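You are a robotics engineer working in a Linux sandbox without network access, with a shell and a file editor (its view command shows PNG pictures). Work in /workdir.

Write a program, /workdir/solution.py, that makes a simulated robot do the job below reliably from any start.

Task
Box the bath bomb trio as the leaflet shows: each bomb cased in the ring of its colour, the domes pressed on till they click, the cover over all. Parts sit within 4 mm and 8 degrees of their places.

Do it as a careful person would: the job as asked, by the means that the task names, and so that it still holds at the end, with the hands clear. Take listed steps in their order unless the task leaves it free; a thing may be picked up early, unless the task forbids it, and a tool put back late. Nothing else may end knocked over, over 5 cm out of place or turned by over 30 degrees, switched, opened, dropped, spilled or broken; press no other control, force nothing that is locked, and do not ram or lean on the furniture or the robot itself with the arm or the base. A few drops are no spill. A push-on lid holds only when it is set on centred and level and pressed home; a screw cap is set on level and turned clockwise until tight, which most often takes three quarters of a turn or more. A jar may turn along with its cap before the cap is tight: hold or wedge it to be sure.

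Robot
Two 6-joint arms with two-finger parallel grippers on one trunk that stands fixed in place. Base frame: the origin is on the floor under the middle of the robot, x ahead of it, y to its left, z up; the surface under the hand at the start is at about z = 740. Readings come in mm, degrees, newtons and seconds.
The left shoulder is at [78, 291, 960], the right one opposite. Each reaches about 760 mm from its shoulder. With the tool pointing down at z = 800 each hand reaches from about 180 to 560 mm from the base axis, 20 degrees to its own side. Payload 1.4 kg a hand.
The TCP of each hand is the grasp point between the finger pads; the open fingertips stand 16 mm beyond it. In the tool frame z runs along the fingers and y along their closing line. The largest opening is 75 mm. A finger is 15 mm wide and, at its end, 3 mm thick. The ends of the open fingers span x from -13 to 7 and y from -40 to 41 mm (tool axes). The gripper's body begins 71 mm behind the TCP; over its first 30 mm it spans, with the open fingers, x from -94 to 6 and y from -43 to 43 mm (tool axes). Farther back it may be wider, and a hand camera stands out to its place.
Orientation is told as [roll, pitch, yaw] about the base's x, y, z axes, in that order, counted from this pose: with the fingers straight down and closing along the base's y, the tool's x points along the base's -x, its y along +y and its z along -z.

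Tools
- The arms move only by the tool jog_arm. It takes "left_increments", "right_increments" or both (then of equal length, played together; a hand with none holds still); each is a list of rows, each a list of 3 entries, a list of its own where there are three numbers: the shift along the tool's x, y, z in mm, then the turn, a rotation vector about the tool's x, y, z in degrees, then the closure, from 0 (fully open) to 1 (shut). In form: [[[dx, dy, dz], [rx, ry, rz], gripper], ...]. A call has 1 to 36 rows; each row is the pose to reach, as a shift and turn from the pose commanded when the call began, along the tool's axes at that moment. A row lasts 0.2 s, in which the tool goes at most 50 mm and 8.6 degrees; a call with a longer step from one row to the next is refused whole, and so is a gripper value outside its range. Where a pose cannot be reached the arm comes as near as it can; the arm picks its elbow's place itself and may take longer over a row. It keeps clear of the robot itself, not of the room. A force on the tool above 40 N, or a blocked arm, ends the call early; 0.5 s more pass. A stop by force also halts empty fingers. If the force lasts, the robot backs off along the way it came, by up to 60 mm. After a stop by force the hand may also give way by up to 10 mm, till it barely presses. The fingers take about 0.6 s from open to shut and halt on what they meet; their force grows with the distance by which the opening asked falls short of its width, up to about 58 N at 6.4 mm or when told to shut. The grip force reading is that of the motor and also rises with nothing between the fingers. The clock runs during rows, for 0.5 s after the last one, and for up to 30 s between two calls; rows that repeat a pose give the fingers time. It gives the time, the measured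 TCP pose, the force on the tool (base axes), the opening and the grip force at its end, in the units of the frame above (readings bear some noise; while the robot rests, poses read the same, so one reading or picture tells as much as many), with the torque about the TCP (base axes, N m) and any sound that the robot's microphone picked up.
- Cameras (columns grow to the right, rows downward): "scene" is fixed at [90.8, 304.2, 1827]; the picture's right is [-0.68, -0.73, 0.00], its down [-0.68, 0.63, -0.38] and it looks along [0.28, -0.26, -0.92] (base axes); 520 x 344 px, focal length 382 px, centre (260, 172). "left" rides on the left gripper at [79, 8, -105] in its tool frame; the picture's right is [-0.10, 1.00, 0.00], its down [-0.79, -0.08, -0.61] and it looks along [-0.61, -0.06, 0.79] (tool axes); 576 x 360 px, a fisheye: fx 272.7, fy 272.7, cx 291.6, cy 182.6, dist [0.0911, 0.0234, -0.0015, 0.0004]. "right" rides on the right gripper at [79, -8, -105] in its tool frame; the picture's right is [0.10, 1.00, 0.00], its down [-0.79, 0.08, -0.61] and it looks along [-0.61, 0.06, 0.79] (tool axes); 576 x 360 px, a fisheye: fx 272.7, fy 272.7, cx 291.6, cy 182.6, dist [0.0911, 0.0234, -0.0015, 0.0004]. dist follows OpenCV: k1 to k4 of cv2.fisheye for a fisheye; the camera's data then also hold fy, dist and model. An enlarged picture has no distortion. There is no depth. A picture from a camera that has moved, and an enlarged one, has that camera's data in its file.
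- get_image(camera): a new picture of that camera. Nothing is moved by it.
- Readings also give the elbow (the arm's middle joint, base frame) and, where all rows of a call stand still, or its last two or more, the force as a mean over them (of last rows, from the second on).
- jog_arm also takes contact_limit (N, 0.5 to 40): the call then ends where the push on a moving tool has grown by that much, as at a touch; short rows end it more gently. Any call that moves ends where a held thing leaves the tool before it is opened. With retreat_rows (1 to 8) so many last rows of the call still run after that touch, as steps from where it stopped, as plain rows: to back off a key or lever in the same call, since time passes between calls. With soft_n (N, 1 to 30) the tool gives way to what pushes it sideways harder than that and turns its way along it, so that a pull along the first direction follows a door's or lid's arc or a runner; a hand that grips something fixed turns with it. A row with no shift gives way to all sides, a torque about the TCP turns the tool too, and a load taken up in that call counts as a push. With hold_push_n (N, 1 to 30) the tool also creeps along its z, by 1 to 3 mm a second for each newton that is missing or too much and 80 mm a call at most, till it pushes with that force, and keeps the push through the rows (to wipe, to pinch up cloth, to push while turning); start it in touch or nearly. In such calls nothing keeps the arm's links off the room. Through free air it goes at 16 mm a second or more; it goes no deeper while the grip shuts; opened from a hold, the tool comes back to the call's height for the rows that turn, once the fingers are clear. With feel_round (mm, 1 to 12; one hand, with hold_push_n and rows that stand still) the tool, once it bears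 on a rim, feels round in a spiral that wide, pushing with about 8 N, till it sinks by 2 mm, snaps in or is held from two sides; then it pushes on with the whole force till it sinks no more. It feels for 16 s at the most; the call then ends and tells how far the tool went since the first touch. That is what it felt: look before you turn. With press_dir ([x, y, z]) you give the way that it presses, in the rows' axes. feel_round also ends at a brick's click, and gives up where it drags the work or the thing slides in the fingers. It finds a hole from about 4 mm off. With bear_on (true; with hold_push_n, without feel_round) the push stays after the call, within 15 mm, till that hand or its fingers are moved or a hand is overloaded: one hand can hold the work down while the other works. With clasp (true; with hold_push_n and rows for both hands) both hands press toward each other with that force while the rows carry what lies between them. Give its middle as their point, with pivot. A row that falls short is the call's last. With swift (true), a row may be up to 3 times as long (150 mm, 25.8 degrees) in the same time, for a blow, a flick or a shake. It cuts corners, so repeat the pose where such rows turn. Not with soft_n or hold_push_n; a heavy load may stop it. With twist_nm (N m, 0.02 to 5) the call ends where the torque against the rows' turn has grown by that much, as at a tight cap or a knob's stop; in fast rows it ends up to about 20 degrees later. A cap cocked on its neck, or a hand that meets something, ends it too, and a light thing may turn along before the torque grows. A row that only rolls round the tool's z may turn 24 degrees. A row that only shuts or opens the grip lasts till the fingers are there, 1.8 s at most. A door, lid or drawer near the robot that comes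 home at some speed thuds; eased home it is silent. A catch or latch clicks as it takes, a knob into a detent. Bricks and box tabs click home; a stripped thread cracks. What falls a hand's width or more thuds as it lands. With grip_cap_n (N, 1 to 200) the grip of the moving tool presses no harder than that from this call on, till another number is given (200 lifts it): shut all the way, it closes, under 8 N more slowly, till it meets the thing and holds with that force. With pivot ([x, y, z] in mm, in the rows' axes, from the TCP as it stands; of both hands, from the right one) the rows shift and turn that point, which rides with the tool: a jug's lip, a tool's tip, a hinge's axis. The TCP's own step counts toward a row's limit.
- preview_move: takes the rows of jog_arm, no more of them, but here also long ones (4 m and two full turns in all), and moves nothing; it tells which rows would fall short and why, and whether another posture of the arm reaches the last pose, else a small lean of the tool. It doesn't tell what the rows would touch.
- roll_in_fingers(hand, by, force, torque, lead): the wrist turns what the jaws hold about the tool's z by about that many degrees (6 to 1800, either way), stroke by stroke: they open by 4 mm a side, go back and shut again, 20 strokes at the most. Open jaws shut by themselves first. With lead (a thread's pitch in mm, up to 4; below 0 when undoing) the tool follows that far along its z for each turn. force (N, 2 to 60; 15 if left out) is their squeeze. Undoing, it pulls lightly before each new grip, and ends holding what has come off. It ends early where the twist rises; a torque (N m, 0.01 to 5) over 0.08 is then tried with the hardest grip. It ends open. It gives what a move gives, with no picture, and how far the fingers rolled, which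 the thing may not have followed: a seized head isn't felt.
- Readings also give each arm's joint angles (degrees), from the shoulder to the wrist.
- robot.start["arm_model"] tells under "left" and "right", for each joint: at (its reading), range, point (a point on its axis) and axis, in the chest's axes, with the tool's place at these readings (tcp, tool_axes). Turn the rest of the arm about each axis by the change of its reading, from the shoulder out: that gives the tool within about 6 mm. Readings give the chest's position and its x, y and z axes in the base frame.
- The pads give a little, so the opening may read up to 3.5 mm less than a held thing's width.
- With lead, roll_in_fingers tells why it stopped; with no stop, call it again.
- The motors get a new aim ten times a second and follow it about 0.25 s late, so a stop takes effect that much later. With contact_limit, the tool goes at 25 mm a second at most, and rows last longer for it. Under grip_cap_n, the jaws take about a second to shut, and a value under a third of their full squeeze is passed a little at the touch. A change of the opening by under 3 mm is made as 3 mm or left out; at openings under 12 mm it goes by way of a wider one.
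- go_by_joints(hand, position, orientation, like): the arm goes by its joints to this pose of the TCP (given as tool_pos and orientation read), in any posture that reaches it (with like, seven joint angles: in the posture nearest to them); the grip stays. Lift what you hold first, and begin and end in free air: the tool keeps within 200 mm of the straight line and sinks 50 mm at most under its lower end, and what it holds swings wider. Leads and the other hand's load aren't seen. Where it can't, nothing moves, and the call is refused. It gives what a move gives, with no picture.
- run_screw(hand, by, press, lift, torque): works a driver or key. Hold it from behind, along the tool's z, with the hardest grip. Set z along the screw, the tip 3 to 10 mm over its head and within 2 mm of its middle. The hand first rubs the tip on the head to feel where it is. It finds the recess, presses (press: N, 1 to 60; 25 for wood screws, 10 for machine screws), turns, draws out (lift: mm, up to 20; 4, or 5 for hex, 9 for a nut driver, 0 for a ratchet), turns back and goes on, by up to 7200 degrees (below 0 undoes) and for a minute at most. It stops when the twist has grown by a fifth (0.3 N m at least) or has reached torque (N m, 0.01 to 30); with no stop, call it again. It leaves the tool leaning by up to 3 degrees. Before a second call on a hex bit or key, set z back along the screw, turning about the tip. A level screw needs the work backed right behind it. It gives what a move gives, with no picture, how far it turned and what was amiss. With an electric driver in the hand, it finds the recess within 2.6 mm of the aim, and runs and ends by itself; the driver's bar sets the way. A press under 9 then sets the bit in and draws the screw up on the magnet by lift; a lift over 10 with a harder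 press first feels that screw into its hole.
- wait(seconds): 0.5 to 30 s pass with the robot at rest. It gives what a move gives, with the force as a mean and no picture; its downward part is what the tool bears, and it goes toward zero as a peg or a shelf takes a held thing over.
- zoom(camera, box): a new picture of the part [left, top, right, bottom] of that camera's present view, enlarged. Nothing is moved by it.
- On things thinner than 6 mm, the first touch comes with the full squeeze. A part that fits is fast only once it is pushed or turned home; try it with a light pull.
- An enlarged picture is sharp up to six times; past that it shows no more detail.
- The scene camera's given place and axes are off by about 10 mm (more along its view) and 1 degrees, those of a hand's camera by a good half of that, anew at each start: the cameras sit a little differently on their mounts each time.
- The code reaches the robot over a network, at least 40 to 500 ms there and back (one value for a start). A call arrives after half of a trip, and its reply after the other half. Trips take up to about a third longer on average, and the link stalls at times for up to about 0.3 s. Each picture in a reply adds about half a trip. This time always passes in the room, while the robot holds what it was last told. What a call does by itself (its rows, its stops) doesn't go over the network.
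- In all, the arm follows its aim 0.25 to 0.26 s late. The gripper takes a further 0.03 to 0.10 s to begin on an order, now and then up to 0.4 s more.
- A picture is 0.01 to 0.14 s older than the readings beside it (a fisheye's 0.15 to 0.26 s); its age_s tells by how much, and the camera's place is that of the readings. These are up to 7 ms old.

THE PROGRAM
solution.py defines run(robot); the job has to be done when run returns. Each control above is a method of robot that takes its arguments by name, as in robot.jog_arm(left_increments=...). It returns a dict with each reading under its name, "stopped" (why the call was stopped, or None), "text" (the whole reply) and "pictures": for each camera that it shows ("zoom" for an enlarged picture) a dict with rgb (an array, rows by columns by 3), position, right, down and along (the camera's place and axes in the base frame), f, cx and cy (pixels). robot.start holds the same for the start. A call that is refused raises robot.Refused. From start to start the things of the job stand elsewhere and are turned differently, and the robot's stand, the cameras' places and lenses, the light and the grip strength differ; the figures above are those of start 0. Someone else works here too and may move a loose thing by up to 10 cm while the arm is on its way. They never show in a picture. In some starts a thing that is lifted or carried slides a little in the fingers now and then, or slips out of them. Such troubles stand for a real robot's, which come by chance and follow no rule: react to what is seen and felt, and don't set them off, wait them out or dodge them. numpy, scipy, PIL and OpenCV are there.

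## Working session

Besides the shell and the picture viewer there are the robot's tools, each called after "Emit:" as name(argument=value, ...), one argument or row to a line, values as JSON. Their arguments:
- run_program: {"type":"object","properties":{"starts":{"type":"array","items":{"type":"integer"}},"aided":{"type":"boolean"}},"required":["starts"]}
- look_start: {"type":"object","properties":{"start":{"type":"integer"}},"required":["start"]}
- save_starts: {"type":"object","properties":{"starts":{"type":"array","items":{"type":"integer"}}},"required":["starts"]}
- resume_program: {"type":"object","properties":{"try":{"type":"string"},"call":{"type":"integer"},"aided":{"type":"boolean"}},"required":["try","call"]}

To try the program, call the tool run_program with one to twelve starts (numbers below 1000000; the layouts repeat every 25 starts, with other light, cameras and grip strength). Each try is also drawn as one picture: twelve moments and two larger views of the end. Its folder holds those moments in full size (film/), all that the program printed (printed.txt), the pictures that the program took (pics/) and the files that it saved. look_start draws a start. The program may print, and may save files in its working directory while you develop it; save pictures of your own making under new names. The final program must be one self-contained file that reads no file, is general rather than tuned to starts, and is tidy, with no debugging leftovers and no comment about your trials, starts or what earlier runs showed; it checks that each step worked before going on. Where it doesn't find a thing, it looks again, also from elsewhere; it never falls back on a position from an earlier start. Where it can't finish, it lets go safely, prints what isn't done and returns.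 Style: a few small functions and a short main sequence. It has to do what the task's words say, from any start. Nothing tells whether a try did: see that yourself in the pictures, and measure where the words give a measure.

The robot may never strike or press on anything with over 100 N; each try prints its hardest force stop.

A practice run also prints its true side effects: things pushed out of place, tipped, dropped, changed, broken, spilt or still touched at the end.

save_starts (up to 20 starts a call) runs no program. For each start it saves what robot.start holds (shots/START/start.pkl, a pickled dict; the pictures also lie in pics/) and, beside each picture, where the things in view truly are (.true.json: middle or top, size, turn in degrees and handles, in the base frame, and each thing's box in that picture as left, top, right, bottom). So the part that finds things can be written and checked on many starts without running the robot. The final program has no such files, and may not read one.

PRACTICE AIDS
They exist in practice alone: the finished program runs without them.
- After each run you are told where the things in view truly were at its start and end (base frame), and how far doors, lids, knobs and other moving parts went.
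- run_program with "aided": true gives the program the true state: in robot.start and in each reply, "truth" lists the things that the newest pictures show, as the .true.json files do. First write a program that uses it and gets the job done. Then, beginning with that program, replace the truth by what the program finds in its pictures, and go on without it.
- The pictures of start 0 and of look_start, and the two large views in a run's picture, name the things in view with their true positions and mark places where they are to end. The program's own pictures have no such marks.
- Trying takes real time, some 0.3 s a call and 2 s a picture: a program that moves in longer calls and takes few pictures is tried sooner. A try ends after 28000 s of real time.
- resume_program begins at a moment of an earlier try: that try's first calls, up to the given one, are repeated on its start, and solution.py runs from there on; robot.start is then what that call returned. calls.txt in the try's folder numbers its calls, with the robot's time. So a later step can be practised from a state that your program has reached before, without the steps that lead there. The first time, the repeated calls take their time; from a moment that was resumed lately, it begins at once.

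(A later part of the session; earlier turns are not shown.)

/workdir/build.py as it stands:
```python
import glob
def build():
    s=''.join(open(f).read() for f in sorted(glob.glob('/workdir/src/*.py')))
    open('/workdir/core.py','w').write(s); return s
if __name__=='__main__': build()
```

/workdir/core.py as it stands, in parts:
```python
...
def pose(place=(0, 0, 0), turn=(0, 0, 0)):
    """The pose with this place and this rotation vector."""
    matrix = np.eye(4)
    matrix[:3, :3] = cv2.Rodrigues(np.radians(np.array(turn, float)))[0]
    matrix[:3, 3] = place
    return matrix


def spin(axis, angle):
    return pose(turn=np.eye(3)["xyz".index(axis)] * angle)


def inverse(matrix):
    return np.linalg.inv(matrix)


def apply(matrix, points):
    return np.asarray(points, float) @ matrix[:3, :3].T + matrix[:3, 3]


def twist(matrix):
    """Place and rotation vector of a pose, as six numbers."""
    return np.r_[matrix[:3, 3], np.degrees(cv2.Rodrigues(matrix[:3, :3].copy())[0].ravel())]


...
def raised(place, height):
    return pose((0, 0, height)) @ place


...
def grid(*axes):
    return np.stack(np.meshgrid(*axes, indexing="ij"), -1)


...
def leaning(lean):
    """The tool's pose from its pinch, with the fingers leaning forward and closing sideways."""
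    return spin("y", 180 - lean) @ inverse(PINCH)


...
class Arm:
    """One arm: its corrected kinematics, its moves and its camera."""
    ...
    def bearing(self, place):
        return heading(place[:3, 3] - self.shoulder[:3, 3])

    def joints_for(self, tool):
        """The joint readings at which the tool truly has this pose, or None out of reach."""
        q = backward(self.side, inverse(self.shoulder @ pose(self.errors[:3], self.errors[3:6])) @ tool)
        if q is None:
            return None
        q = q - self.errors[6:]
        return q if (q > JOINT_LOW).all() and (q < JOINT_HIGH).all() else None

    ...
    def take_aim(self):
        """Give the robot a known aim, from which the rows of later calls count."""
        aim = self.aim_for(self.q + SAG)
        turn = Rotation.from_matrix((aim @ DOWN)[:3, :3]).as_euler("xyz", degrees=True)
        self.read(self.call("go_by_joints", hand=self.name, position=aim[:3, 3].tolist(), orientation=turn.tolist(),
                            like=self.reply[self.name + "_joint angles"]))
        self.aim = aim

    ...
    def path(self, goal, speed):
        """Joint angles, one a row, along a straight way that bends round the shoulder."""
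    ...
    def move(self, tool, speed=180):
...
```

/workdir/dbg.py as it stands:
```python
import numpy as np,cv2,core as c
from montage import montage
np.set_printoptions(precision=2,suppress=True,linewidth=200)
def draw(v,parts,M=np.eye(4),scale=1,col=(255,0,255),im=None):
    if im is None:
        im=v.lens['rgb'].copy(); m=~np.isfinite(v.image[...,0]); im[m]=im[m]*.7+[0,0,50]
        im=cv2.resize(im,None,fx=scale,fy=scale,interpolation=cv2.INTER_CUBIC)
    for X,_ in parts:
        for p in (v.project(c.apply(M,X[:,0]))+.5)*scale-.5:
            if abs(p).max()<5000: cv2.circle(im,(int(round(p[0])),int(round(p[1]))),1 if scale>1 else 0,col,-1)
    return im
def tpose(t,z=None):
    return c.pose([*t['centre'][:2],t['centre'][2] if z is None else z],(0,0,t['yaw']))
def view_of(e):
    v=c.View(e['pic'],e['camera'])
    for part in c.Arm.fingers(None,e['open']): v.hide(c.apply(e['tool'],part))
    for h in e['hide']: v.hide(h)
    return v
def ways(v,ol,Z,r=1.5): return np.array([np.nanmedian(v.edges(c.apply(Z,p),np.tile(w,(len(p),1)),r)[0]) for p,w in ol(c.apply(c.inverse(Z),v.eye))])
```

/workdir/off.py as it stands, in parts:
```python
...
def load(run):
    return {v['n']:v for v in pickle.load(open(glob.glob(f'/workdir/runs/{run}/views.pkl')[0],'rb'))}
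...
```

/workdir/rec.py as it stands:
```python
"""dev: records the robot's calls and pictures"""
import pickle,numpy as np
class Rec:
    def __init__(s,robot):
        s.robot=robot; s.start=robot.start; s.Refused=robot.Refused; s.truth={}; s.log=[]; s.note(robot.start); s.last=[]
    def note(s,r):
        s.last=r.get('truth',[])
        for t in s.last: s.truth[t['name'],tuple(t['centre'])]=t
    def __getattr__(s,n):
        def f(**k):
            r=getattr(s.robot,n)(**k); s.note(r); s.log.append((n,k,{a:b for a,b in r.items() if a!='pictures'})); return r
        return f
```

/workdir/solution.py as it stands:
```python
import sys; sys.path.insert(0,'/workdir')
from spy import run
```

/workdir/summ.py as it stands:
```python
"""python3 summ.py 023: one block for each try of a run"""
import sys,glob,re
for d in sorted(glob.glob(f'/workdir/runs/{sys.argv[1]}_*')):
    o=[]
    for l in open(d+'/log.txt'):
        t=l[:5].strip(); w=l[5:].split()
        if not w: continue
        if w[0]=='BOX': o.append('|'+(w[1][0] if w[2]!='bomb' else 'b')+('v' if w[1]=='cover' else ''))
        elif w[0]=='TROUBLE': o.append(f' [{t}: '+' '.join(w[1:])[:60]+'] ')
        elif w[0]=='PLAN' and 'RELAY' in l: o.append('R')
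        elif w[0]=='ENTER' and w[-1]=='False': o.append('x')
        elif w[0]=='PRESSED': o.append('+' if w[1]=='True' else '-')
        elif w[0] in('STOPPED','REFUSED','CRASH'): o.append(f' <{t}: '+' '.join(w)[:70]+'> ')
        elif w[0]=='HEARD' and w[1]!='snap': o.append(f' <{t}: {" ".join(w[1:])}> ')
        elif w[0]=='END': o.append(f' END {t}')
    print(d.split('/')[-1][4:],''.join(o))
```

```bash
cd /workdir; grep -v '^ *[0-9]* *settle\|^ *[0-9]* *f \|iden_' runs/023_start5/log.txt | cut -c1-200 | sed -n 75,130p; python3 summ.py 023
```

```text
 428     99 meas_cup 0.96 (541.3 -86.7 779.6|-0.0 -0.3) d(10.4 0.9 -9.3)  T(538, -89, 766) t0 rel(1.0 -1.0)
 444    100 meas_cup 0.96 (541.3 -86.8 780.2|0.0 -0.2) d(-0.2 -0.0 0.6)  T(538, -89, 766) t0 rel(1.0 -1.0)
 447    101 meas_cup 0.97 (540.8 -86.8 780.3|-0.1 -0.2) d(-0.2 0.4 0.0)  T(538, -89, 766) t0 rel(1.0 -1.0)
 453    102 meas_cup 0.87 (538.4 -88.7 807.6|0.2 0.2) d(0.3 -0.3 -0.1) op49.9 T(535, -90, 794) t1 rel(2.0 -4.0)
 464    103 meas_cup 0.88 (541.0 -153.7 827.0|0.2 -0.0) d(-0.2 0.0 0.2) op49.9 T(538, -160, 813) t1 rel(72.0 -1.0)
 464    104 read_tray 1.00 (540.1 -82.5 763.6|0.9 0.5|-89.8) d(-3.4 -1.8 -0.4)  T(539, -88, 755) t0 y-90
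 468    105 meas_cup 0.86 (542.3 -152.1 799.4|0.3 0.7) d(0.1 -0.0 -0.1) op49.9 T(538, -158, 786) t0 rel(70.0 -1.0)
 468    106 read_tray 1.00 (541.9 -82.7 763.1|0.5 0.5|-89.8) d(-3.2 0.1 -0.9)  T(539, -88, 755) t0 y-90
 471    107 meas_cup 0.87 (544.1 -150.4 785.7|0.1 0.2) d(-0.0 0.0 0.0) op49.9 T(541, -155, 771) t1 rel(67.0 2.0)
 471    108 read_tray 1.00 (541.5 -84.1 763.9|0.5 0.6|-89.8) d(-1.8 -0.4 -0.1)  T(539, -88, 755) t0 y-90
 483    109 meas_cup 0.88 (542.9 -152.3 785.8|0.3 0.7) d(-0.0 0.0 0.0) op49.9 T(539, -157, 771) t0 rel(69.0 0.0)
 483    110 read_tray 1.00 (541.6 -84.1 764.0|0.5 0.5|-89.7) d(-1.8 -0.3 -0.0)  T(539, -88, 755) t0 y-90
 494    111 meas_cup 0.87 (543.2 -152.1 786.2|0.3 0.1) d(0.0 -0.0 -0.0) op49.9 T(539, -155, 772) t0 rel(67.0 0.0)
 494    112 read_tray 1.00 (542.2 -85.6 764.2|0.4 0.4|-89.9) d(-0.3 0.4 0.2)  T(539, -88, 755) t0 y-90
 498    113 meas_cup 0.87 (543.5 -153.2 786.1|0.1 0.6) d(0.0 0.0 -0.0) op49.9 T(540, -156, 772) t0 rel(68.0 1.0)
 498    114 read_tray 1.00 (541.8 -85.4 763.9|0.5 0.4|-89.8) d(-0.5 -0.0 -0.1)  T(539, -88, 755) t0 y-90
 498   over [1.3 0.1 3.7 0. ]
 501   sunk [-0.5 -0.9 -1.9 -0. ]
 501   ENTER cup True
 501   release at (68.4 -0.4 16.5|-0.7 0.8)
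 506    115 meas_cup 0.94 (541.3 -154.9 780.8|0.5 0.3) d(0.0 -0.8 0.3)  T(538, -157, 766) t0 rel(69.0 -1.0)
 506    116 read_tray 1.00 (541.8 -86.4 764.2|0.4 0.3|-89.8) d(0.5 -0.1 0.2)  T(539, -88, 755) t0 y-90
 506  SEAT cup (0.5 -0.9 0.2|-0.0 0.0) True
 506 BOX orange bomb orange call 275 cpu 37
 506 
 506  PLAN l r509 lean15 swing0 c0.0 w44 -> l r576 lean30 swing-30 c1.8 w44 
 525    117 meas_orangebomb 1.00 (572.4 270.4 768.7|0.0 0.0) d(3.9 0.0 -1.8)  T(573, 268, 768) t0
 528    118 meas_orangebomb 1.00 (572.7 270.2 768.7|0.0 0.0) d(0.3 -0.2 -0.0)  T(573, 268, 768) t0
 545    119 meas_orangebomb 1.00 (572.6 270.0 768.1|0.0 0.0) d(-0.1 -0.3 -0.6)  T(573, 268, 768) t0
 547    120 meas_orangebomb 1.00 (572.6 270.4 767.9|-0.0 0.0) d(0.0 0.4 -0.2)  T(573, 268, 768) t0
 552    121 meas_orangebomb 1.00 (572.2 269.3 767.9|-0.0 0.0) d(-0.3 -1.1 0.0)  T(573, 268, 768) t0
 557    122 meas_orangebomb 1.00 (571.2 271.0 795.3|0.4 0.1) d(-0.0 0.8 -0.2) op43.9 T(571, 269, 795) t1
 567    123 meas_orangebomb 1.00 (538.4 -16.8 818.0|0.8 -0.5) d(0.1 -0.0 -0.0) op43.9 T(535, -20, 818) t14 rel(-68.0 -4.0)
 567    124 read_tray 1.00 (542.9 -85.6 764.4|-0.3 0.3|-89.7) d(-0.3 1.0 0.4)  T(539, -88, 755) t0 y-90
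 571    125 meas_orangebomb 0.69 (538.9 -16.0 789.3|0.4 -0.2) d(-0.1 -0.0 0.0) op43.9 T(537, -18, 790) t14 rel(-70.0 -2.0)
 571    126 read_tray 1.00 (541.4 -86.3 764.0|-0.2 0.2|-89.8) d(0.4 -0.4 0.0)  T(539, -88, 755) t0 y-90
 584    127 meas_orangebomb 1.00 (540.8 -18.3 790.6|-0.1 0.1) d(0.2 0.0 -0.0) op43.9 T(539, -20, 791) t15 rel(-68.0 0.0)
 584    128 read_tray 1.00 (541.1 -86.7 764.0|-0.1 0.2|-89.8) d(0.8 -0.8 -0.0)  T(539, -88, 755) t0 y-90
 598    129 meas_orangebomb 1.00 (541.7 -17.9 790.6|-0.2 0.1) d(-0.0 0.0 0.0) op43.9 T(539, -20, 791) t15 rel(-68.0 0.0)
 598    130 read_tray 1.00 (541.6 -85.9 763.7|-0.1 0.1|-89.7) d(0.0 -0.2 -0.3)  T(539, -88, 755) t0 y-90
 598   over [ 0.4 -0.1  2.  -0.1]
 601   sunk [-0.5  0.7 -1.2 -0.1]
 601   ENTER orange bomb True
 601   release at (-68.7 -0.6 23.5|0.1 0.1)
 607    131 meas_orangebomb 0.59 (541.4 -17.3 778.2|0.1 -0.1) d(0.4 0.4 -9.3)  T(538, -20, 778) t15 rel(-68.0 -1.0)
 607    132 read_tray 1.00 (542.1 -85.3 763.9|-0.0 0.1|-89.8) d(-0.5 0.2 -0.1)  T(539, -88, 755) t0 y-90
 607  SEAT orange bomb (-0.0 -0.5 0.4|0.2 0.1) True
 607 BOX purple bomb purple call 330 cpu 40
 607 
 607  PLAN l r332 lean15 swing0 c0.0 w44 -> l r617 lean35 swing-15 c3.4 w44 
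 618    133 meas_purplebomb 1.00 (394.1 298.8 770.4|0.0 0.0) d(1.8 -0.7 0.1)  T(394, 298, 768) t0
 621    134 meas_purplebomb 1.00 (393.8 298.1 770.3|-0.0 0.0) d(-0.3 -0.7 -0.1)  T(394, 298, 768) t0
 628    135 meas_purplebomb 1.00 (393.8 299.5 770.1|-0.0 0.0) d(-0.0 1.3 -0.2)  T(394, 298, 768) t0
 633    136 meas_purplebomb 1.00 (394.0 298.6 769.8|-0.0 0.0) d(0.2 -0.8 -0.4)  T(394, 298, 768) t0
 638    137 meas_purplebomb 1.00 (393.5 299.1 797.6|0.2 -0.0) d(0.1 0.9 -0.2) op43.9 T(393, 299, 796) t0
 649    138 meas_purplebomb 1.00 (538.9 -83.3 819.5|0.7 -0.5) d(-0.1 0.0 0.1) op43.9 T(536, -86, 820) t19 rel(-2.0 -3.0)
start0 |c|c|c|b|b|b|d+|d+|d+|cv [805: the tray isn't seen where it was]  [868: the tray isn't seen where it was]  [969: the tray isn't seen where it was]  [1059: the tray isn't seen where it was]  [1145: the tray isn't seen where it was] x [1323: the tray isn't seen where it was]  [1383: the tray isn't seen where it was] R END 1452
start12 |c|c [257: the cup doesn't sit right] |c|b|b|b|d+|dx+|dxxx [960: the dome doesn't go in] +|cv [1146: the tray isn't seen where it was]  [1259: the cover doesn't sit right]  [1316: the tray isn't seen where it was]  [1357: the tray isn't seen where it was]  [1473: the cover doesn't sit right]  [1529: the tray isn't seen where it was]  [1578: the tray isn't seen where it was]  <1642: STOPPED stopped in row 8 (left hand): the held thing left the tool; th>  [1642: stopped in row 8 (left hand): the held thing left the tool; ]  END 1652
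start20 |c [158: the left arm fell short]  [180: the right arm fell short]  [189: the right arm fell short]  [210: the left arm fell short]  [230: the right arm fell short]  [243: the right arm fell short]  [254: the right arm fell short]  [274: the left arm fell short]  END 286
start21 |c|c|c|b|b|b|d+|d <644: STOPPED stopped in row 4 (right hand): the held thing left the tool; t>  [644: stopped in row 4 (right hand): the held thing left the tool;]  END 656
start22 |c|cR|cR|b|b|b|dxx- [1068: the dome isn't home] - [1247: the dome isn't home] xx- [1531: the dome isn't home]  [1612: the right hand can't reach there]  END 1629
start5 |c|cR [259: the cup isn't seen where it should be] R|c|b|b [689: the purple bomb doesn't sit right] |b|d+|d [988: the cup isn't seen in its ring]  [1054: the cup isn't seen in its ring]  [1143: the cup isn't seen in its ring]  [1212: the cup isn't seen in its ring]  [1272: the cup isn't seen in its ring]  [1328: the cup isn't seen in its ring]  [1394: the cup isn't seen in its ring]  [1458: the cup isn't seen in its ring]  END 1490
```

```bash
cd /workdir; ls runs/023_start5 | grep -v '^d[0-9]' ; ls runs/023_start5/film; cat runs/023_start5/printed.txt | tail -30
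```

```text
calls.txt
film
film.png
log.txt
pics
printed.txt
solution.py
views.pkl
00_0s.png
01_51s.png
02_91s.png
03_153s.png
04_247s.png
05_348s.png
06_531s.png
07_694s.png
08_857s.png
09_1059s.png
10_1239s.png
11_1491s.png
cup, purple ring: the cup isn't seen where it should be
purple bomb, purple ring: the purple bomb doesn't sit right
dome, purple ring: the cup isn't seen in its ring
dome, purple ring: the cup isn't seen in its ring
dome, purple ring: the cup isn't seen in its ring
dome, purple ring: the cup isn't seen in its ring
dome, purple ring: the cup isn't seen in its ring
dome, purple ring: the cup isn't seen in its ring
dome, purple ring: the cup isn't seen in its ring
dome, purple ring: the cup isn't seen in its ring
Stopped: the dome won't go into its place. Not done: dome (purple ring), dome (green ring), cover (purple ring)
```

```bash
cd /workdir; grep -n -B12 -A3 'fell short' runs/023_start20/log.txt | cut -c1-200 | head -70; grep -n -i 'short\|reach' runs/023_start20/calls.txt | cut -c1-300 | head; tail -5 runs/023_start20/calls.txt | cut -c1-600
```

```text
34- 128     32 iden_cup 0.07 (305.9 155.2 755.0|6.1 -0.3) d(0.9 -8.0 -19.0)  T(475, 172, 760) t0
35- 128     33 iden_dome 0.06 (308.8 155.6 727.0|-2.1 -3.9) d(-7.1 -9.3 -19.0)  T(249, -130, 762) t0
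36- 138     34 iden_cup 0.45 (302.1 -379.6 800.9|-4.0 -2.7) d(-10.7 -2.6 26.9)  T(220, -18, 760) t0
37- 138     35 iden_dome 0.61 (320.4 -378.2 755.2|1.1 1.8) d(-3.5 -3.4 9.2)  T(309, -355, 762) t0
38- 138     36 iden_cup 0.41 (215.7 -574.5 804.3|-7.5 4.0) d(-4.8 16.1 30.3)  T(220, -18, 760) t0
39- 138     37 iden_dome 0.65 (224.0 -601.1 749.6|-0.8 3.7) d(0.3 5.5 3.6)  T(201, -573, 756) t0
40- 144     38 iden_cover 0.94 (477.2 -512.5 748.4|-1.6 2.0|67.2) d(-0.7 0.6 2.4)  T(452, -498, 788) t0 y65
41- 144  LOOSE ora[229 255] pur[239 126] gre[284  28] cup[212 -26] cup[503 264] cup[463 173] dom[ 246 -148] dom[ 320 -378] dom[ 224 -601] cov[ 477 -512]
42- 144 BOX cup orange call 86 cpu 20
43- 144 
44- 144  PLAN l r359 lean15 swing-15 c0.1 w52 -> l r466 lean15 swing0 c0.0 w52 
45- 156     39 meas_cup 0.96 (210.1 -38.6 774.7|0.3 0.4) d(11.6 -4.4 9.6)  T(220, -18, 760) t0
46: 158  TROUBLE the left arm fell short
47- 163 
48- 163  PLAN r r301 lean10 swing14 c0.3 w52 -> r r398 lean10 swing0 c0.3 w52 
49- 178     40 meas_cup 0.95 (207.5 -39.0 773.8|0.7 -0.7) d(-1.0 2.5 -1.0)  T(220, -18, 760) t0
50: 180  TROUBLE the right arm fell short
51- 185 
52- 185  PLAN r r299 lean15 swing14 c0.1 w52 -> r r398 lean15 swing0 c1.3 w52 
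53- 188     41 meas_cup 0.94 (208.2 -39.2 774.1|0.9 -0.7) d(0.0 -0.8 0.4)  T(220, -18, 760) t0
54: 189  TROUBLE the right arm fell short
55- 194 
56- 194  PLAN l r370 lean15 swing-29 c0.8 w52 -> l r466 lean15 swing30 c0.7 w52 
57- 208     42 meas_cup 0.85 (210.7 -38.8 775.0|0.2 0.3) d(-0.7 2.4 0.9)  T(220, -18, 760) t0
58: 210  TROUBLE the left arm fell short
59- 215 
60- 215  PLAN r r301 lean15 swing29 c1.1 w52 -> r r398 lean15 swing45 c0.7 w52 
61- 229     43 meas_cup 0.88 (208.1 -38.9 774.0|0.9 -0.7) d(-0.2 2.6 -1.1)  T(220, -18, 760) t0
62: 230  TROUBLE the right arm fell short
63- 235 
64- 235  PLAN r r300 lean20 swing59 c2.9 w52 -> r r398 lean20 swing-15 c0.6 w52 
65- 241     44 meas_cup 0.80 (210.1 -39.2 774.1|0.9 -1.0) d(-1.3 -1.5 0.2)  T(220, -18, 760) t0
66: 243  TROUBLE the right arm fell short
67- 248 
68- 248  PLAN r r300 lean15 swing29 c1.9 w52 -> r r398 lean15 swing0 c0.2 w52 
69- 252     45 meas_cup 0.87 (208.0 -38.8 774.2|0.8 -0.7) d(0.5 2.1 0.1)  T(220, -18, 760) t0
70: 254  TROUBLE the right arm fell short
71- 259 
72- 259  PLAN l r369 lean20 swing-29 c0.7 w52 -> l r466 lean20 swing15 c1.6 w52 
73- 273     46 meas_cup 0.85 (211.1 -38.8 774.9|0.2 0.4) d(-0.3 3.1 0.8)  T(220, -18, 760) t0
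74: 274  TROUBLE the left arm fell short
75- 286 END cpu 26
149 275.8 s go_by_joints
150 277.9 s jog_arm
151 278.9 s jog_arm
152 279.9 s jog_arm
153 286.8 s jog_arm
```

```bash
cd /workdir; tail -42 runs/023_start21/log.txt | cut -c1-200; cat exp.py | head -40; cat dev.py | head -60
```

```text
 572      f 12 off [-1.6 -2.6 -1.6] F [ 0.6  0.2 14.4] dq [ 0.2  0.4  0.2 -0.1 -0.2  0.2]
 574      f 17 off [-3.1 -2.1 -3. ] F [ 1.1  0.6 18.8] dq [ 0.1  0.6  0.2  0.  -0.4  0.1]
 575    HEARD snap
 575      f 21 off [-4.7 -2.5 -4.3] F [ 0.4 -1.2 20.6] dq [ 0.1  0.7  0.4  0.  -0.5  0.1]
 576      f 21 off [-0.2 -0.6  0.2] F [-0.2  0.1  0. ] dq [-0.   0.1  0.1 -0.1 -0.   0. ]
 576   PRESSED True [-0.6 -0.2  0.2 -0.1]
 580    158 meas_dome 0.58 (312.5 31.0 774.8|-0.1 -0.7) d(0.2 1.5 -1.3)  T(305, 38, 790) t0 rel(-69.0 0.0)
 580    159 read_tray 1.00 (381.7 29.1 764.0|0.0 0.1|-1.1) d(-0.1 0.2 0.0)  T(374, 38, 755) t0 y0
 580  SEAT dome (-1.2 0.5 -0.3|-0.1 -0.7) True
 580 BOX dome purple call 398 cpu 39
 580 
 580  PLAN r r232 lean15 swing0 c0.0 w57 -> r r460 lean15 swing-15 c0.1 w57 
 593    160 meas_dome 0.80 (293.4 -253.3 748.9|-0.5 0.5) d(5.1 2.1 8.2)  T(288, -245, 762) t0
 595    161 meas_dome 0.93 (293.1 -253.4 748.9|-0.3 0.5) d(-0.3 0.0 -0.0)  T(288, -245, 762) t0
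 598      settle [-1.7  0.1  0.3] -0.1 step [ 0.   -0.38  0.06  0.  ] got [-0.02  0.07  0.01  0.04]
 600      settle [-1.5 -0.1  0.5] -0.2 step [ 0.   -0.34 -0.02  0.  ] got [ 0.07 -0.07 -0.11 -0.06]
 602      settle [-1.4 -0.4  0.3] -0.3 step [ 0.   -0.31 -0.14  0.  ] got [ 0.02 -0.   -0.12 -0.08]
 604      settle [-1.3 -0.5  0.3] -0.3 step [ 0.   -0.29 -0.14  0.  ] got [-0.03 -0.08  0.01  0.03]
 605    162 meas_dome 0.93 (293.2 -253.6 748.6|-0.3 0.6) d(0.0 -0.3 -0.3)  T(288, -245, 762) t0
 607      settle [-2.   0.3 13.7] -0.1 step [ 2.   -2.    0.04  0.  ] got [0.02 0.08 0.01 0.03]
 609      settle [-1.7  0.4 13.9] -0.1 step [ 2.   -2.    0.08  0.  ] got [-0.01 -0.   -0.02 -0.07]
 611      settle [-1.7  0.5 13.9] -0.0 step [ 2.   -2.    0.12  0.  ] got [0.14 0.12 1.2  0.05]
 613      settle [-2.6 -3.  13.4] -0.3 step [ 2.   -2.   -1.01  0.  ] got [ 0.01 -0.03  0.01  0.03]
 614      settle [-2.7 -2.8 13.2] -0.3 step [ 2.   -2.   -0.97  0.  ] got [ 0.    0.15 -0.01 -0.03]
 616      settle [-3.  -2.6 13.3] -0.2 step [ 2.   -2.   -0.88  0.  ] got [ 0.06  0.16 -0.01  0.02]
 616    163 meas_dome 0.93 (292.8 -253.5 748.7|-0.1 0.5) d(-0.4 0.2 0.1)  T(288, -245, 762) t0
 618      settle [-3.4 -2.3 13. ] -0.1 step [ 2.   -2.   -0.78  0.  ] got [-0.01 -0.    0.01  0.03]
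 620      settle [-3.4 -2.2 13. ] -0.1 step [ 2.   -2.   -0.74  0.  ] got [0.01 0.   0.01 0.05]
 622      settle [-3.4 -1.6 13. ] -0.0 step [ 2.   -2.   -0.54  0.  ] got [ 0.04  0.04 -0.02 -0.04]
 624      settle [-3.9 -0.9 12.8] 0.2 step [ 2.   -2.   -0.32  0.  ] got [-0.   -0.03  0.1   0.02]
 626      settle [-4.1 -0.4 12.7] 0.3 step [ 2.   -2.   -0.14  0.  ] got [-0.03  0.03 -0.01 -0.02]
 627      settle [-4.1 -0.5 12.8] 0.3 step [ 2.   -2.   -0.17  0.  ] got [ 0.41  0.08 -0.02 -0.  ]
 627    164 meas_dome 0.92 (292.8 -253.6 748.8|-0.2 0.5) d(0.1 -0.1 0.1)  T(288, -245, 762) t0
 630      settle [-5.2  0.  11.5] 0.4 step [ 2.   -2.    0.01  0.  ] got [ 0.01 -0.04  0.    0.01]
 631      settle [-5.3  0.  11.4] 0.4 step [ 2.   -2.    0.02  0.  ] got [ 0.   -0.   -0.02 -0.1 ]
 633      settle [-5.2  0.  11.4] 0.5 step [ 2.   -2.    0.02  0.  ] got [0. 0. 0. 0.]
 635      settle [-5.2  0.1 11.4] 0.5 step [ 2.   -2.    0.02  0.  ] got [ 0.22 -0.02  0.11  0.11]
 637      settle [-6.   0.2 10.5] 0.5 step [ 2.   -2.    0.08  0.  ] got [-0.01 -0.    0.01  0.03]
 639      settle [-6.   0.2 10.5] 0.5 step [ 2.   -2.    0.12  0.  ] got [0.   0.1  1.11 0.06]
 644    STOPPED stopped in row 4 (right hand): the held thing left the tool; the commanded pose is now the measured one
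 644  TROUBLE stopped in row 4 (right hand): the held thing left the tool; the commanded pose is now the measured one
 656 END cpu 40
from dbg import *
import pickle
from rec import Rec
def ball(p,r): return np.asarray(p)+r*np.r_[np.eye(3),-np.eye(3)]
MOVES=[]
def log(*a):
    with open('log.txt','a') as f: print(*a,file=f)
_move=c.Arm.move
def move(self,tool,speed=180):
    q0=self.q.copy(); g=self.joints_for(tool); _move(self,tool,speed); MOVES.append((self.name,q0,g,self.q.copy(),speed))
c.Arm.move=move
def setup(robot):
    A=[c.Arm(robot,h) for h in c.SIDE]; tray=None; out=[]
    G=c.level_grid((200,-300),(700,300),2)
    for a in A:
        a.take_aim(); a.move(c.tool_pose((270,400*a.side,1000),0,-3))
    for a in A:
        V=[]
        for p,yaw,lean in (((270,400,1000),0,-3),((330,350,1000),0,12),((330,130,1000),0,8),((260,130,980),0,-3)):
            a.move(c.tool_pose(np.array(p)*(1,a.side,1),yaw,lean)); V.append((a.q.copy(),a.look()))
        log('mount',a.find_mount([v for q,v in V]))
        T=[t for t in robot.truth.values() if 'tray' in t['name']][0]; known=tpose(T,764)
        for k in range(4):
            C=known[:3,3]; u=C-a.shoulder[:3,3]; u[2]=0; u/=c.norm(u)
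            p=C-u*(70,70,30,90)[k]+[0,0,(230,130,70,170)[k]]; yaw,lean=stance(a,p-[0,0,90],range((5,15,20,10)[k],50,5),(0,-25,0,25)[k]) or stance(a,p-[0,0,90])
            a.move(c.tool_pose(p,yaw,lean))
            v=a.look(); P=c.spot_tray(v,G)
            v=a.look(c.apply(P,[(x,y,0) for x in(-115,115) for y in(-45,45)])); F,g,s=c.fit(v,c.tray_outline,P,[20,20,20,6,6,6],(8,8,6,4,2.5,1.5,1,1))
            pre=c.twist(c.inverse(known)@F)
            if g>.7 and s>.4: F=a.calibrate(F,known)
            log(a.name[0],'%.2f %.2f'%(g,s),pre,c.twist(c.inverse(known)@F)[:3])
        log(a.errors)
        a.move(c.tool_pose((250,450*a.side,1000),0,0))
    return A,known,list(robot.truth.values())
def stance(a,p,leans=range(15,55,5),psi=0):
    yaw=c.heading(np.asarray(p)-a.shoulder[:3,3])+psi
    for lean in leans:
        if all(a.joints_for(c.tool_pose(np.asarray(p)+[0,0,h],yaw,lean)) is not None for h in(0,90)): return yaw,lean

PINCH=np.array([1,0,10.])
import numpy as np,pickle,time
from kin import *
np.set_printoptions(precision=2,suppress=True,linewidth=200)
class Arm:
    def __init__(s,robot,hand):
        s.robot,s.hand=robot,hand; s.r=robot.start; s.grip=0.; s.log=[]
    def go(s,p,R):
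        s.r=s.robot.go_by_joints(hand=s.hand,position=[float(x) for x in p],orientation=[float(x) for x in R2rpy(R)])
        s.p,s.R=np.array(p,float),R; s.rec('go')
    def rec(s,tag):
        s.log.append((tag,ik(s.hand,s.p,s.R),{k:v for k,v in s.r.items() if k not in('pictures','text')}))
    def rows(s,poses,grip=None):
        if grip is not None: s.grip=grip
        out=[[[float(x) for x in s.R.T@(p-s.p)],[float(x) for x in Rot.from_matrix(s.R.T@R).as_rotvec(degrees=True)],float(s.grip)] for p,R in poses]
        s.p,s.R=poses[-1]
        return out
    def play(s,poses,grip=None,tag='jog',**k):
        s.r=s.robot.jog_arm(**{s.hand+'_increments':s.rows(poses,grip)},**k); s.rec(tag)
        if s.r['stopped']: print('STOP',s.r['stopped'])
        return s.r
    def playq(s,qs,**k): return s.play([fk(s.hand,q) for q in qs],**k)
    def line(s,p,R,step=25,turn=6,hold=0,**k):
        p=np.array(p,float); rv=Rot.from_matrix(s.R.T@R).as_rotvec(degrees=True)
        n=int(max(1,np.ceil(np.linalg.norm(p-s.p)/step),np.ceil(np.linalg.norm(rv)/turn)))
        P=[(s.p+(p-s.p)*i/n,s.R@Rot.from_rotvec(rv*i/n,degrees=True).as_matrix()) for i in range(1,n+1)]+[(p,R)]*hold
        for i in range(0,len(P),36): s.play(P[i:i+36],**k)
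    @property
    def pose(s): return np.array(s.r[s.hand+'_tool_pos']),rpy2R(s.r[s.hand+'_orientation'])
    @property
    def q(s): return ik(s.hand,*s.pose)
    @property
    def qc(s): return ik(s.hand,s.p,s.R)
def tool(hand,p,tilt,psi=0):
    phi=np.degrees(np.arctan2(p[1]-300*SIDE[hand],p[0]-60))
    return rz(phi+psi)@ry(-tilt)@DOWN
BAND=np.array([.5,1.8,1.25,1.25,1.2,.8]); BIAS=np.array([0,-.3,-.15,0,0,0])
def joint_move(a,tq,**k):
    q0=a.q; d=tq-q0
    n=2
    while True:
        t=np.linspace(0,1,n+1)[1:]
        Q=[q0+d*x+BIAS+BAND*np.sign(d)*np.minimum(1,abs(d)/.1)*min(1,(i+1)/2) for i,x in enumerate(t)]
        Q+= [Q[-1]]*2+[(Q[-1]+tq+BIAS)/2,tq+BIAS]
        P=[(a.p,a.R)]+[fk(a.hand,q) for q in Q]
        if all(np.linalg.norm(x[0]-y[0])<45 and Rot.from_matrix(x[1].T@y[1]).magnitude()<np.radians(8) for x,y in zip(P,P[1:])) or n>100: break
        n+=1
    for i in range(0,len(Q),36): a.playq(Q[i:i+36],**k)
def reachable(h,p,R):
    q=ik(h,p,R)
    return q if q is not None and (q>LO+4).all() and (q<HI-4).all() and q[2]>30 else None
def joint_path(a,tq,n):
    q0=a.q; d=tq-q0
    t=np.linspace(0,1,n+1)[1:]
    Q=[q0+d*x+BIAS+BAND*np.sign(d)*np.minimum(1,abs(d)/.1)*min(1,(i+1)/2) for i,x in enumerate(t)]
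    return [fk(a.hand,q) for q in Q+[Q[-1]]*2+[(Q[-1]+tq+BIAS)/2,tq+BIAS]]
def both_move(A,TQ):
    n=2
    ok=lambda P:all(np.linalg.norm(x[0]-y[0])<45 and Rot.from_matrix(x[1].T@y[1]).magnitude()<np.radians(8) for x,y in zip(P,P[1:]))
    while not all(ok([(a.p,a.R)]+joint_path(a,q,n)) for a,q in zip(A,TQ)) and n<32: n+=1
    r=A[0].robot.jog_arm(**{a.hand+'_increments':a.rows(joint_path(a,q,n)) for a,q in zip(A,TQ)})
```

```bash
cd /workdir; python3 build.py; cat > probe.py <<'EOF'
import sys; sys.path.insert(0,'/workdir')
import core as c, numpy as np, pickle
def run(robot):
    out=[]
    a=c.Arm(robot,'right'); l=c.Arm(robot,'left')
    l.take_aim(); l.move(c.pose((250,450,1000))@c.spin('y',180))
    a.take_aim(); a.move(c.pose((330,-250,900))@c.spin('y',175))
    def prev(tool):
        rows=[]
        for t in (c.raised(tool,60),tool):
            s=c.twist(c.inverse(a.aim)@t); rows.append([s[:3].tolist(),s[3:].tolist(),0.0])
        try: r=robot.preview_move(right_increments=rows)
        except robot.Refused as e: return 'REF '+str(e)
        return r['text']
    for (x,y,z) in ((293,-253,758),(293,-253,780),(210,-39,770),(210,-39,792),(200,-300,758),(250,-130,758),(400,-300,758)):
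        for lean in (-20,-10,0,15):
            for swing in (0,40):
                p=c.pose((x,y,z)); tool=c.pose((x,y,z),(0,0,a.bearing(p)+swing))@c.leaning(lean)
                print((x,y,z),lean,swing,np.round(a.joints_for(tool),0) if a.joints_for(tool) is not None else None, prev(tool)[:700])
EOF
cp probe.py solution.py
```

```text
(no output)
```

Emit:
run_program(
  starts=[21],
)

```text
start 21: the program ran to its end; ended at 16 s after 60 calls; force stops 0; side effects: none; picture: runs/024_start21/film.png
truly, at the start (base frame, mm): gift tray middle [374.0, 37.0, 755.0], turned 0.0 degrees; case cup middle [542.0, 113.0, 760.0], turned -174.0 degrees; small bath bomb middle [541.0, 396.0, 768.0], turned 31.0 degrees; case cup middle [451.0, 410.0, 760.0], turned -21.0 degrees; small bath bomb middle [353.0, 428.0, 768.0], turned -179.0 degrees; case cup middle [575.0, 466.0, 754.0], turned 171.0 degrees; small bath bomb middle [399.0, 125.0, 768.0], turned -162.0 degrees; ribboned cover middle [512.0, -242.0, 788.0], turned -92.0 degrees; case dome middle [283.0, -94.0, 762.0], turned -29.0 degrees; case dome middle [288.0, -245.0, 762.0], turned -41.0 degrees; case dome middle [473.0, -455.0, 756.0], turned 44.0 degrees; bath bomb board middle [391.0, 45.0, 747.0], turned -90.0 degrees
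truly, at the end (base frame, mm): gift tray middle [374.0, 37.0, 755.0], turned 0.0 degrees; case cup middle [542.0, 113.0, 760.0], turned -174.0 degrees; small bath bomb middle [541.0, 396.0, 768.0], turned 31.0 degrees; case cup middle [451.0, 410.0, 760.0], turned -21.0 degrees; small bath bomb middle [353.0, 428.0, 768.0], turned -179.0 degrees; case cup middle [575.0, 466.0, 754.0], turned 171.0 degrees; small bath bomb middle [399.0, 125.0, 768.0], turned -162.0 degrees; ribboned cover middle [512.0, -242.0, 788.0], turned -92.0 degrees; case dome middle [283.0, -94.0, 762.0], turned -29.0 degrees; case dome middle [288.0, -245.0, 762.0], turned -41.0 degrees; case dome middle [473.0, -455.0, 756.0], turned 44.0 degrees; bath bomb board middle [391.0, 45.0, 747.0], turned -90.0 degrees
t by 36.0 mm and 1.0 degrees; no clear posture reaches the last pose from here; it does with the tool turned by [-11.0, 11.0, 0.0] degrees about the base axes)
(200, -300, 758) 0 40 [  9.   5. 157.  18.  90. -31.] right hand would fall short: row 2 (row 2: the arm would meet the robot's body; short by 59.0 mm and 0.0 degrees; no clear posture reaches the last pose from here; it does with the tool turned by [-10.0, 11.0, 0.0] degrees about the base axes)
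(200, -300, 758) 15 0 [  0.  -9. 169.   5.  90.   0.] right hand would fall short: row 1, 2 (row 1: the arm would meet the robot's body; short by 63.0 mm and 3.0 degrees; no clear posture reaches the last pose from here; it does with the tool turned by [-20.0, 21.0, -5.0] degrees about the base axes)
(200, -300, 758) 15 40 [ -1.  -8. 168.   9.  80. -40.] right hand would fall short: row 1, 2 (row 1: the arm would meet the robot's body; short by 10.0 mm and 2.0 degrees; no clear posture reaches the last pose from here; it does with the tool turned by [-19.0, 23.0, 0.0] degrees about the base axes)
(250, -130, 758) -20 0 [ 42.  43. 104.  52.  90.   0.] every row is in reach
(250, -130, 758) -20 40 [ 53.  40. 111.  47.  99. -27.] every row is in reach
(250, -130, 758) -10 0 [ 42.  34. 116.  40.  90.  -0.] every row is in reach
(250, -130, 758) -10 40 [ 51.  32. 120.  37.  95. -31.] every row is in reach
(250, -130, 758) 0 0 [ 42.  26. 127.  27.  90.  -0.] every row is in reach
(250, -130, 758) 0 40 [ 48.  24. 129.  26.  90. -34.] every row is in reach
(250, -130, 758) 15 0 [ 42.  14. 143.   7.  90.  -0.] right hand would fall short: row 2 (row 2: the arm would meet the robot's body; short by 12.0 mm and 0.0 degrees; no clear posture reaches the last pose from here; it does with the tool turned by [-15.0, 1.0, -3.0] degrees about the base axes)
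(250, -130, 758) 15 40 [ 42.  15. 142.  11.  80. -39.] every row is in reach
(400, -300, 758) -20 0 [ 0. 59. 73. 68. 90.  0.] every row is in reach
(400, -300, 758) -20 40 [  9.  54.  82.  61. 100. -29.] every row is in reach
(400, -300, 758) -10 0 [ 0. 48. 89. 53. 90.  0.] every row is in reach
(400, -300, 758) -10 40 [  7.  45.  95.  48.  95. -33.] every row is in reach
(400, -300, 758) 0 0 [  0.  39. 103.  38.  90.   0.] every row is in reach
(400, -300, 758) 0 40 [  4.  38. 106.  37.  90. -36.] every row is in reach
(400, -300, 758) 15 0 [  0.  28. 122.  15.  90.   0.] every row is in reach
(400, -300, 758) 15 40 [ -0.  29. 121.  19.  80. -39.] every row is in reach
```

```bash
cd /workdir; cut -c1-150 runs/024_start21/printed.txt | head -40; cat > probe.py <<'EOF'
import sys; sys.path.insert(0,'/workdir')
import core as c, numpy as np, pickle,re
def run(robot):
    out=[]; rng=np.random.default_rng(int(robot.start['left_tool_pos'][0]*10))
    A=[c.Arm(robot,'left'),c.Arm(robot,'right')]
    for a in A: a.take_aim(); a.move(c.pose((250,450*a.side,1000))@c.spin('y',180))
    for a in A:
        a.move(c.pose((380,250*a.side,900))@c.spin('y',175))
        n=0
        while n<350:
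            p=c.pose((rng.uniform(130,340),rng.uniform(-150,600)*a.side,rng.choice([755,770,790,830,900])))
            lean,swing=rng.uniform(-25,35),rng.uniform(-80,80)
            tool=p@c.spin('z',a.bearing(p)+swing)@c.leaning(lean)
            q=a.joints_for(tool)
            if q is None or q[2]<30: continue
            s=c.twist(c.inverse(a.aim)@tool)
            t=robot.preview_move(**{a.name+'_increments':[[s[:3].tolist(),s[3:].tolist(),0.0]]})['text']
            out.append((a.side,tool,q,lean,swing,t)); n+=1
        a.move(c.pose((250,450*a.side,1000))@c.spin('y',180))
    pickle.dump(out,open('probe.pkl','wb'))
EOF
cp probe.py solution.py
```

```text
(293, -253, 758) -20 0 [ 11.  41. 110.  50.  90.  -0.] every row is in reach
(293, -253, 758) -20 40 [ 23.  37. 115.  45.  99. -27.] every row is in reach
(293, -253, 758) -10 0 [ 11.  31. 121.  38.  90.   0.] every row is in reach
(293, -253, 758) -10 40 [ 21.  29. 125.  35.  95. -30.] every row is in reach
(293, -253, 758) 0 0 [ 11.  23. 131.  26.  90.   0.] every row is in reach
(293, -253, 758) 0 40 [ 17.  21. 134.  25.  90. -34.] every row is in reach
(293, -253, 758) 15 0 [ 11.  12. 148.   6.  90.   0.] every row is in reach
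(293, -253, 758) 15 40 [ 11.  12. 146.  10.  80. -39.] every row is in reach
(293, -253, 780) -20 0 [ 11.  37. 109.  54.  90.  -0.] every row is in reach
(293, -253, 780) -20 40 [ 23.  34. 115.  49.  99. -27.] every row is in reach
(293, -253, 780) -10 0 [ 11.  28. 120.  42.  90.   0.] every row is in reach
(293, -253, 780) -10 40 [ 21.  25. 124.  39.  95. -30.] every row is in reach
(293, -253, 780) 0 0 [ 11.  19. 130.  31.  90.   0.] every row is in reach
(293, -253, 780) 0 40 [ 17.  17. 132.  30.  90. -34.] every row is in reach
(293, -253, 780) 15 0 [ 11.   6. 146.  13.  90.   0.] every row is in reach
(293, -253, 780) 15 40 [ 11.   7. 145.  17.  80. -39.] every row is in reach
(210, -39, 770) -20 0 [60. 49. 89. 62. 90. -0.] every row is in reach
(210, -39, 770) -20 40 [ 70.  45.  96.  56. 100. -29.] right hand would fall short: row 1, 2 (row 1: the arm would meet the robot's body; short by 23.
(210, -39, 770) -10 0 [ 60.  40. 102.  49.  90.   0.] right hand would fall short: row 2 (row 2: the arm would meet the robot's body; short by 43.0 mm
(210, -39, 770) -10 40 [ 68.  37. 107.  45.  95. -32.] right hand would fall short: row 1, 2 (row 1: the arm would meet the robot's body; short by 15.
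(210, -39, 770) 0 0 [ 60.  31. 114.  35.  90.   0.] right hand would fall short: row 2 (row 2: the arm would meet the robot's body; short by 54.0 mm a
(210, -39, 770) 0 40 [ 65.  29. 116.  34.  90. -35.] right hand would fall short: row 1, 2 (row 1: the arm would meet the robot's body; short by 10.0 
(210, -39, 770) 15 0 [ 60.  20. 131.  14.  90.   0.] right hand would fall short: row 1, 2 (row 1: the arm would meet the robot's body; short by 4.0 m
(210, -39, 770) 15 40 [ 60.  20. 130.  18.  80. -39.] right hand would fall short: row 1, 2 (row 1: the arm would meet the robot's body; short by 4.0 
(210, -39, 792) -20 0 [60. 47. 88. 65. 90. -0.] every row is in reach
(210, -39, 792) -20 40 [ 70.  43.  95.  60. 100. -29.] right hand would fall short: row 2 (row 2: the arm would meet the robot's body; short by 60.0 m
(210, -39, 792) -10 0 [ 60.  37. 100.  53.  90.   0.] right hand would fall short: row 2 (row 2: the arm would meet the robot's body; short by 20.0 mm
(210, -39, 792) -10 40 [ 68.  34. 105.  49.  95. -32.] right hand would fall short: row 2 (row 2: the arm would meet the robot's body; short by 58.0 m
(210, -39, 792) 0 0 [ 60.  28. 113.  40.  90.   0.] right hand would fall short: row 2 (row 2: the arm would meet the robot's body; short by 31.0 mm a
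(210, -39, 792) 0 40 [ 65.  26. 115.  39.  90. -35.] right hand would fall short: row 2 (row 2: the arm would meet the robot's body; short by 55.0 mm 
(210, -39, 792) 15 0 [ 60.  16. 130.  19.  90.   0.] right hand would fall short: row 2 (row 2: the arm would meet the robot's body; short by 43.0 mm 
(210, -39, 792) 15 40 [ 60.  17. 129.  23.  80. -39.] right hand would fall short: row 2 (row 2: the arm would meet the robot's body; short by 46.0 mm
(200, -300, 758) -20 0 [  0.  27. 136.  37.  90.   0.] every row is in reach
(200, -300, 758) -20 40 [ 17.  25. 140.  33.  98. -22.] every row is in reach
(200, -300, 758) -10 0 [  0.  17. 146.  27.  90.   0.] right hand would fall short: row 1, 2 (row 1: the arm would meet the robot's body; short by 6.0
(200, -300, 758) -10 40 [ 14.  15. 149.  25.  94. -26.] every row is in reach
(200, -300, 758) 0 0 [  0.   7. 155.  18.  90.   0.] right hand would fall short: row 1, 2 (row 1: the arm would meet the robot's body; short by 36.0 
(200, -300, 758) 0 40 [  9.   5. 157.  18.  90. -31.] right hand would fall short: row 2 (row 2: the arm would meet the robot's body; short by 59.0 mm
(200, -300, 758) 15 0 [  0.  -9. 169.   5.  90.   0.] right hand would fall short: row 1, 2 (row 1: the arm would meet the robot's body; short by 63.0
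(200, -300, 758) 15 40 [ -1.  -8. 168.   9.  80. -40.] right hand would fall short: row 1, 2 (row 1: the arm would meet the robot's body; short by 10.
```

Emit:
run_program(
  starts=[21,20],
)

```text
start 21: the program ran to its end; ended at 109 s after 708 calls; force stops 0; side effects: none; picture: runs/025_start21/film.png
truly, at the start (base frame, mm): gift tray middle [374.0, 37.0, 755.0], turned 0.0 degrees; case cup middle [542.0, 113.0, 760.0], turned -174.0 degrees; small bath bomb middle [541.0, 396.0, 768.0], turned 31.0 degrees; case cup middle [451.0, 410.0, 760.0], turned -21.0 degrees; small bath bomb middle [353.0, 428.0, 768.0], turned -179.0 degrees; case cup middle [575.0, 466.0, 754.0], turned 171.0 degrees; small bath bomb middle [399.0, 125.0, 768.0], turned -162.0 degrees; ribboned cover middle [512.0, -242.0, 788.0], turned -92.0 degrees; case dome middle [283.0, -94.0, 762.0], turned -29.0 degrees; case dome middle [288.0, -245.0, 762.0], turned -41.0 degrees; case dome middle [473.0, -455.0, 756.0], turned 44.0 degrees; bath bomb board middle [391.0, 45.0, 747.0], turned -90.0 degrees
truly, at the end (base frame, mm): gift tray middle [374.0, 37.0, 755.0], turned 0.0 degrees; case cup middle [542.0, 113.0, 760.0], turned -174.0 degrees; small bath bomb middle [541.0, 396.0, 768.0], turned 31.0 degrees; case cup middle [451.0, 410.0, 760.0], turned -21.0 degrees; small bath bomb middle [353.0, 428.0, 768.0], turned -179.0 degrees; case cup middle [575.0, 466.0, 754.0], turned 171.0 degrees; small bath bomb middle [399.0, 125.0, 768.0], turned -162.0 degrees; ribboned cover middle [512.0, -242.0, 788.0], turned -92.0 degrees; case dome middle [283.0, -94.0, 762.0], turned -29.0 degrees; case dome middle [288.0, -245.0, 762.0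], turned -41.0 degrees; case dome middle [473.0, -455.0, 756.0], turned 44.0 degrees

start 20: the program ran to its end; ended at 197 s after 708 calls; force stops 0; side effects: none; picture: runs/025_start20/film.png
truly, at the start (base frame, mm): gift tray middle [376.0, -105.0, 755.0], turned -90.0 degrees; case cup middle [220.0, -18.0, 760.0], turned -116.0 degrees; small bath bomb middle [249.0, 260.0, 768.0], turned 173.0 degrees; case cup middle [525.0, 257.0, 754.0], turned 148.0 degrees; small bath bomb middle [253.0, 131.0, 768.0], turned 68.0 degrees; case cup middle [475.0, 172.0, 760.0], turned -91.0 degrees; small bath bomb middle [294.0, 32.0, 768.0], turned -9.0 degrees; ribboned cover middle [452.0, -498.0, 788.0], turned 65.0 degrees; case dome middle [249.0, -130.0, 762.0], turned 32.0 degrees; case dome middle [309.0, -355.0, 762.0], turned 98.0 degrees; case dome middle [201.0, -573.0, 756.0], turned -2.0 degrees; bath bomb board middle [326.0, -105.0, 747.0], turned -90.0 degrees; bath bomb leaflet middle [659.0, -130.0, 873.0], turned -75.0 degrees
truly, at the end (base frame, mm): gift tray middle [376.0, -105.0, 755.0], turned -90.0 degrees; case cup middle [220.0, -18.0, 760.0], turned -116.0 degrees; small bath bomb middle [249.0, 260.0, 768.0], turned 173.0 degrees; case cup middle [525.0, 257.0, 754.0], turned 148.0 degrees; small bath bomb middle [253.0, 131.0, 768.0], turned 68.0 degrees; case cup middle [475.0, 172.0, 760.0], turned -91.0 degrees; small bath bomb middle [294.0, 32.0, 768.0], turned -9.0 degrees; ribboned cover middle [452.0, -498.0, 788.0], turned 65.0 degrees; case dome middle [249.0, -130.0, 762.0], turned 32.0 degrees; case dome middle [309.0, -355.0, 762.0], turned 98.0 degrees; case dome middle [201.0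, -573.0, 756.0], turned -2.0 degrees; bath bomb board middle [326.0, -105.0, 747.0], turned -90.0 degrees
```

```bash
cd /workdir; cat > t22.py <<'EOF'
import pickle,glob,numpy as np,core as c,re,collections
D=[d for f in glob.glob('runs/025_*/probe.pkl') for d in pickle.load(open(f,'rb'))]
print(collections.Counter(re.sub(r'[-\d.]+','',d[5])[:90] for d in D))
import matplotlib; matplotlib.use('Agg'); import matplotlib.pyplot as plt
fig,ax=plt.subplots(2,3,figsize=(16,12))
for k,(nm,P) in enumerate((('cam',(79,0,-105)),('wrist',(-44,0,-166)),('tcp',(0,0,0)))):
  for j in (0,1):
    for side,tool,q,lean,swing,t in D:
        p=c.apply(tool,P); ok='every row' in t
        if j==0: ax[j,k].plot(p[1]*side,p[0],'g.' if ok else 'rx',ms=4)
        else: ax[j,k].plot(p[2],p[0],'g.' if ok else 'rx',ms=4)
    ax[j,k].set_title(nm); ax[j,k].grid()
plt.tight_layout(); plt.savefig('v/a.png',dpi=80)
EOF
python3 t22.py
```

```text
Counter({'every row is in reach': 984, "right hand would fall short: row  (row : the arm would meet the robot's body; short by  mm": 210, "left hand would fall short: row  (row : the arm would meet the robot's body; short by  mm ": 206})Traceback (most recent call last):
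  File "/workdir/t22.py", line 4, in <module>
    import matplotlib; matplotlib.use('Agg'); import matplotlib.pyplot as plt
    ^^^^^^^^^^^^^^^^^
ModuleNotFoundError: No module named 'matplotlib'
```

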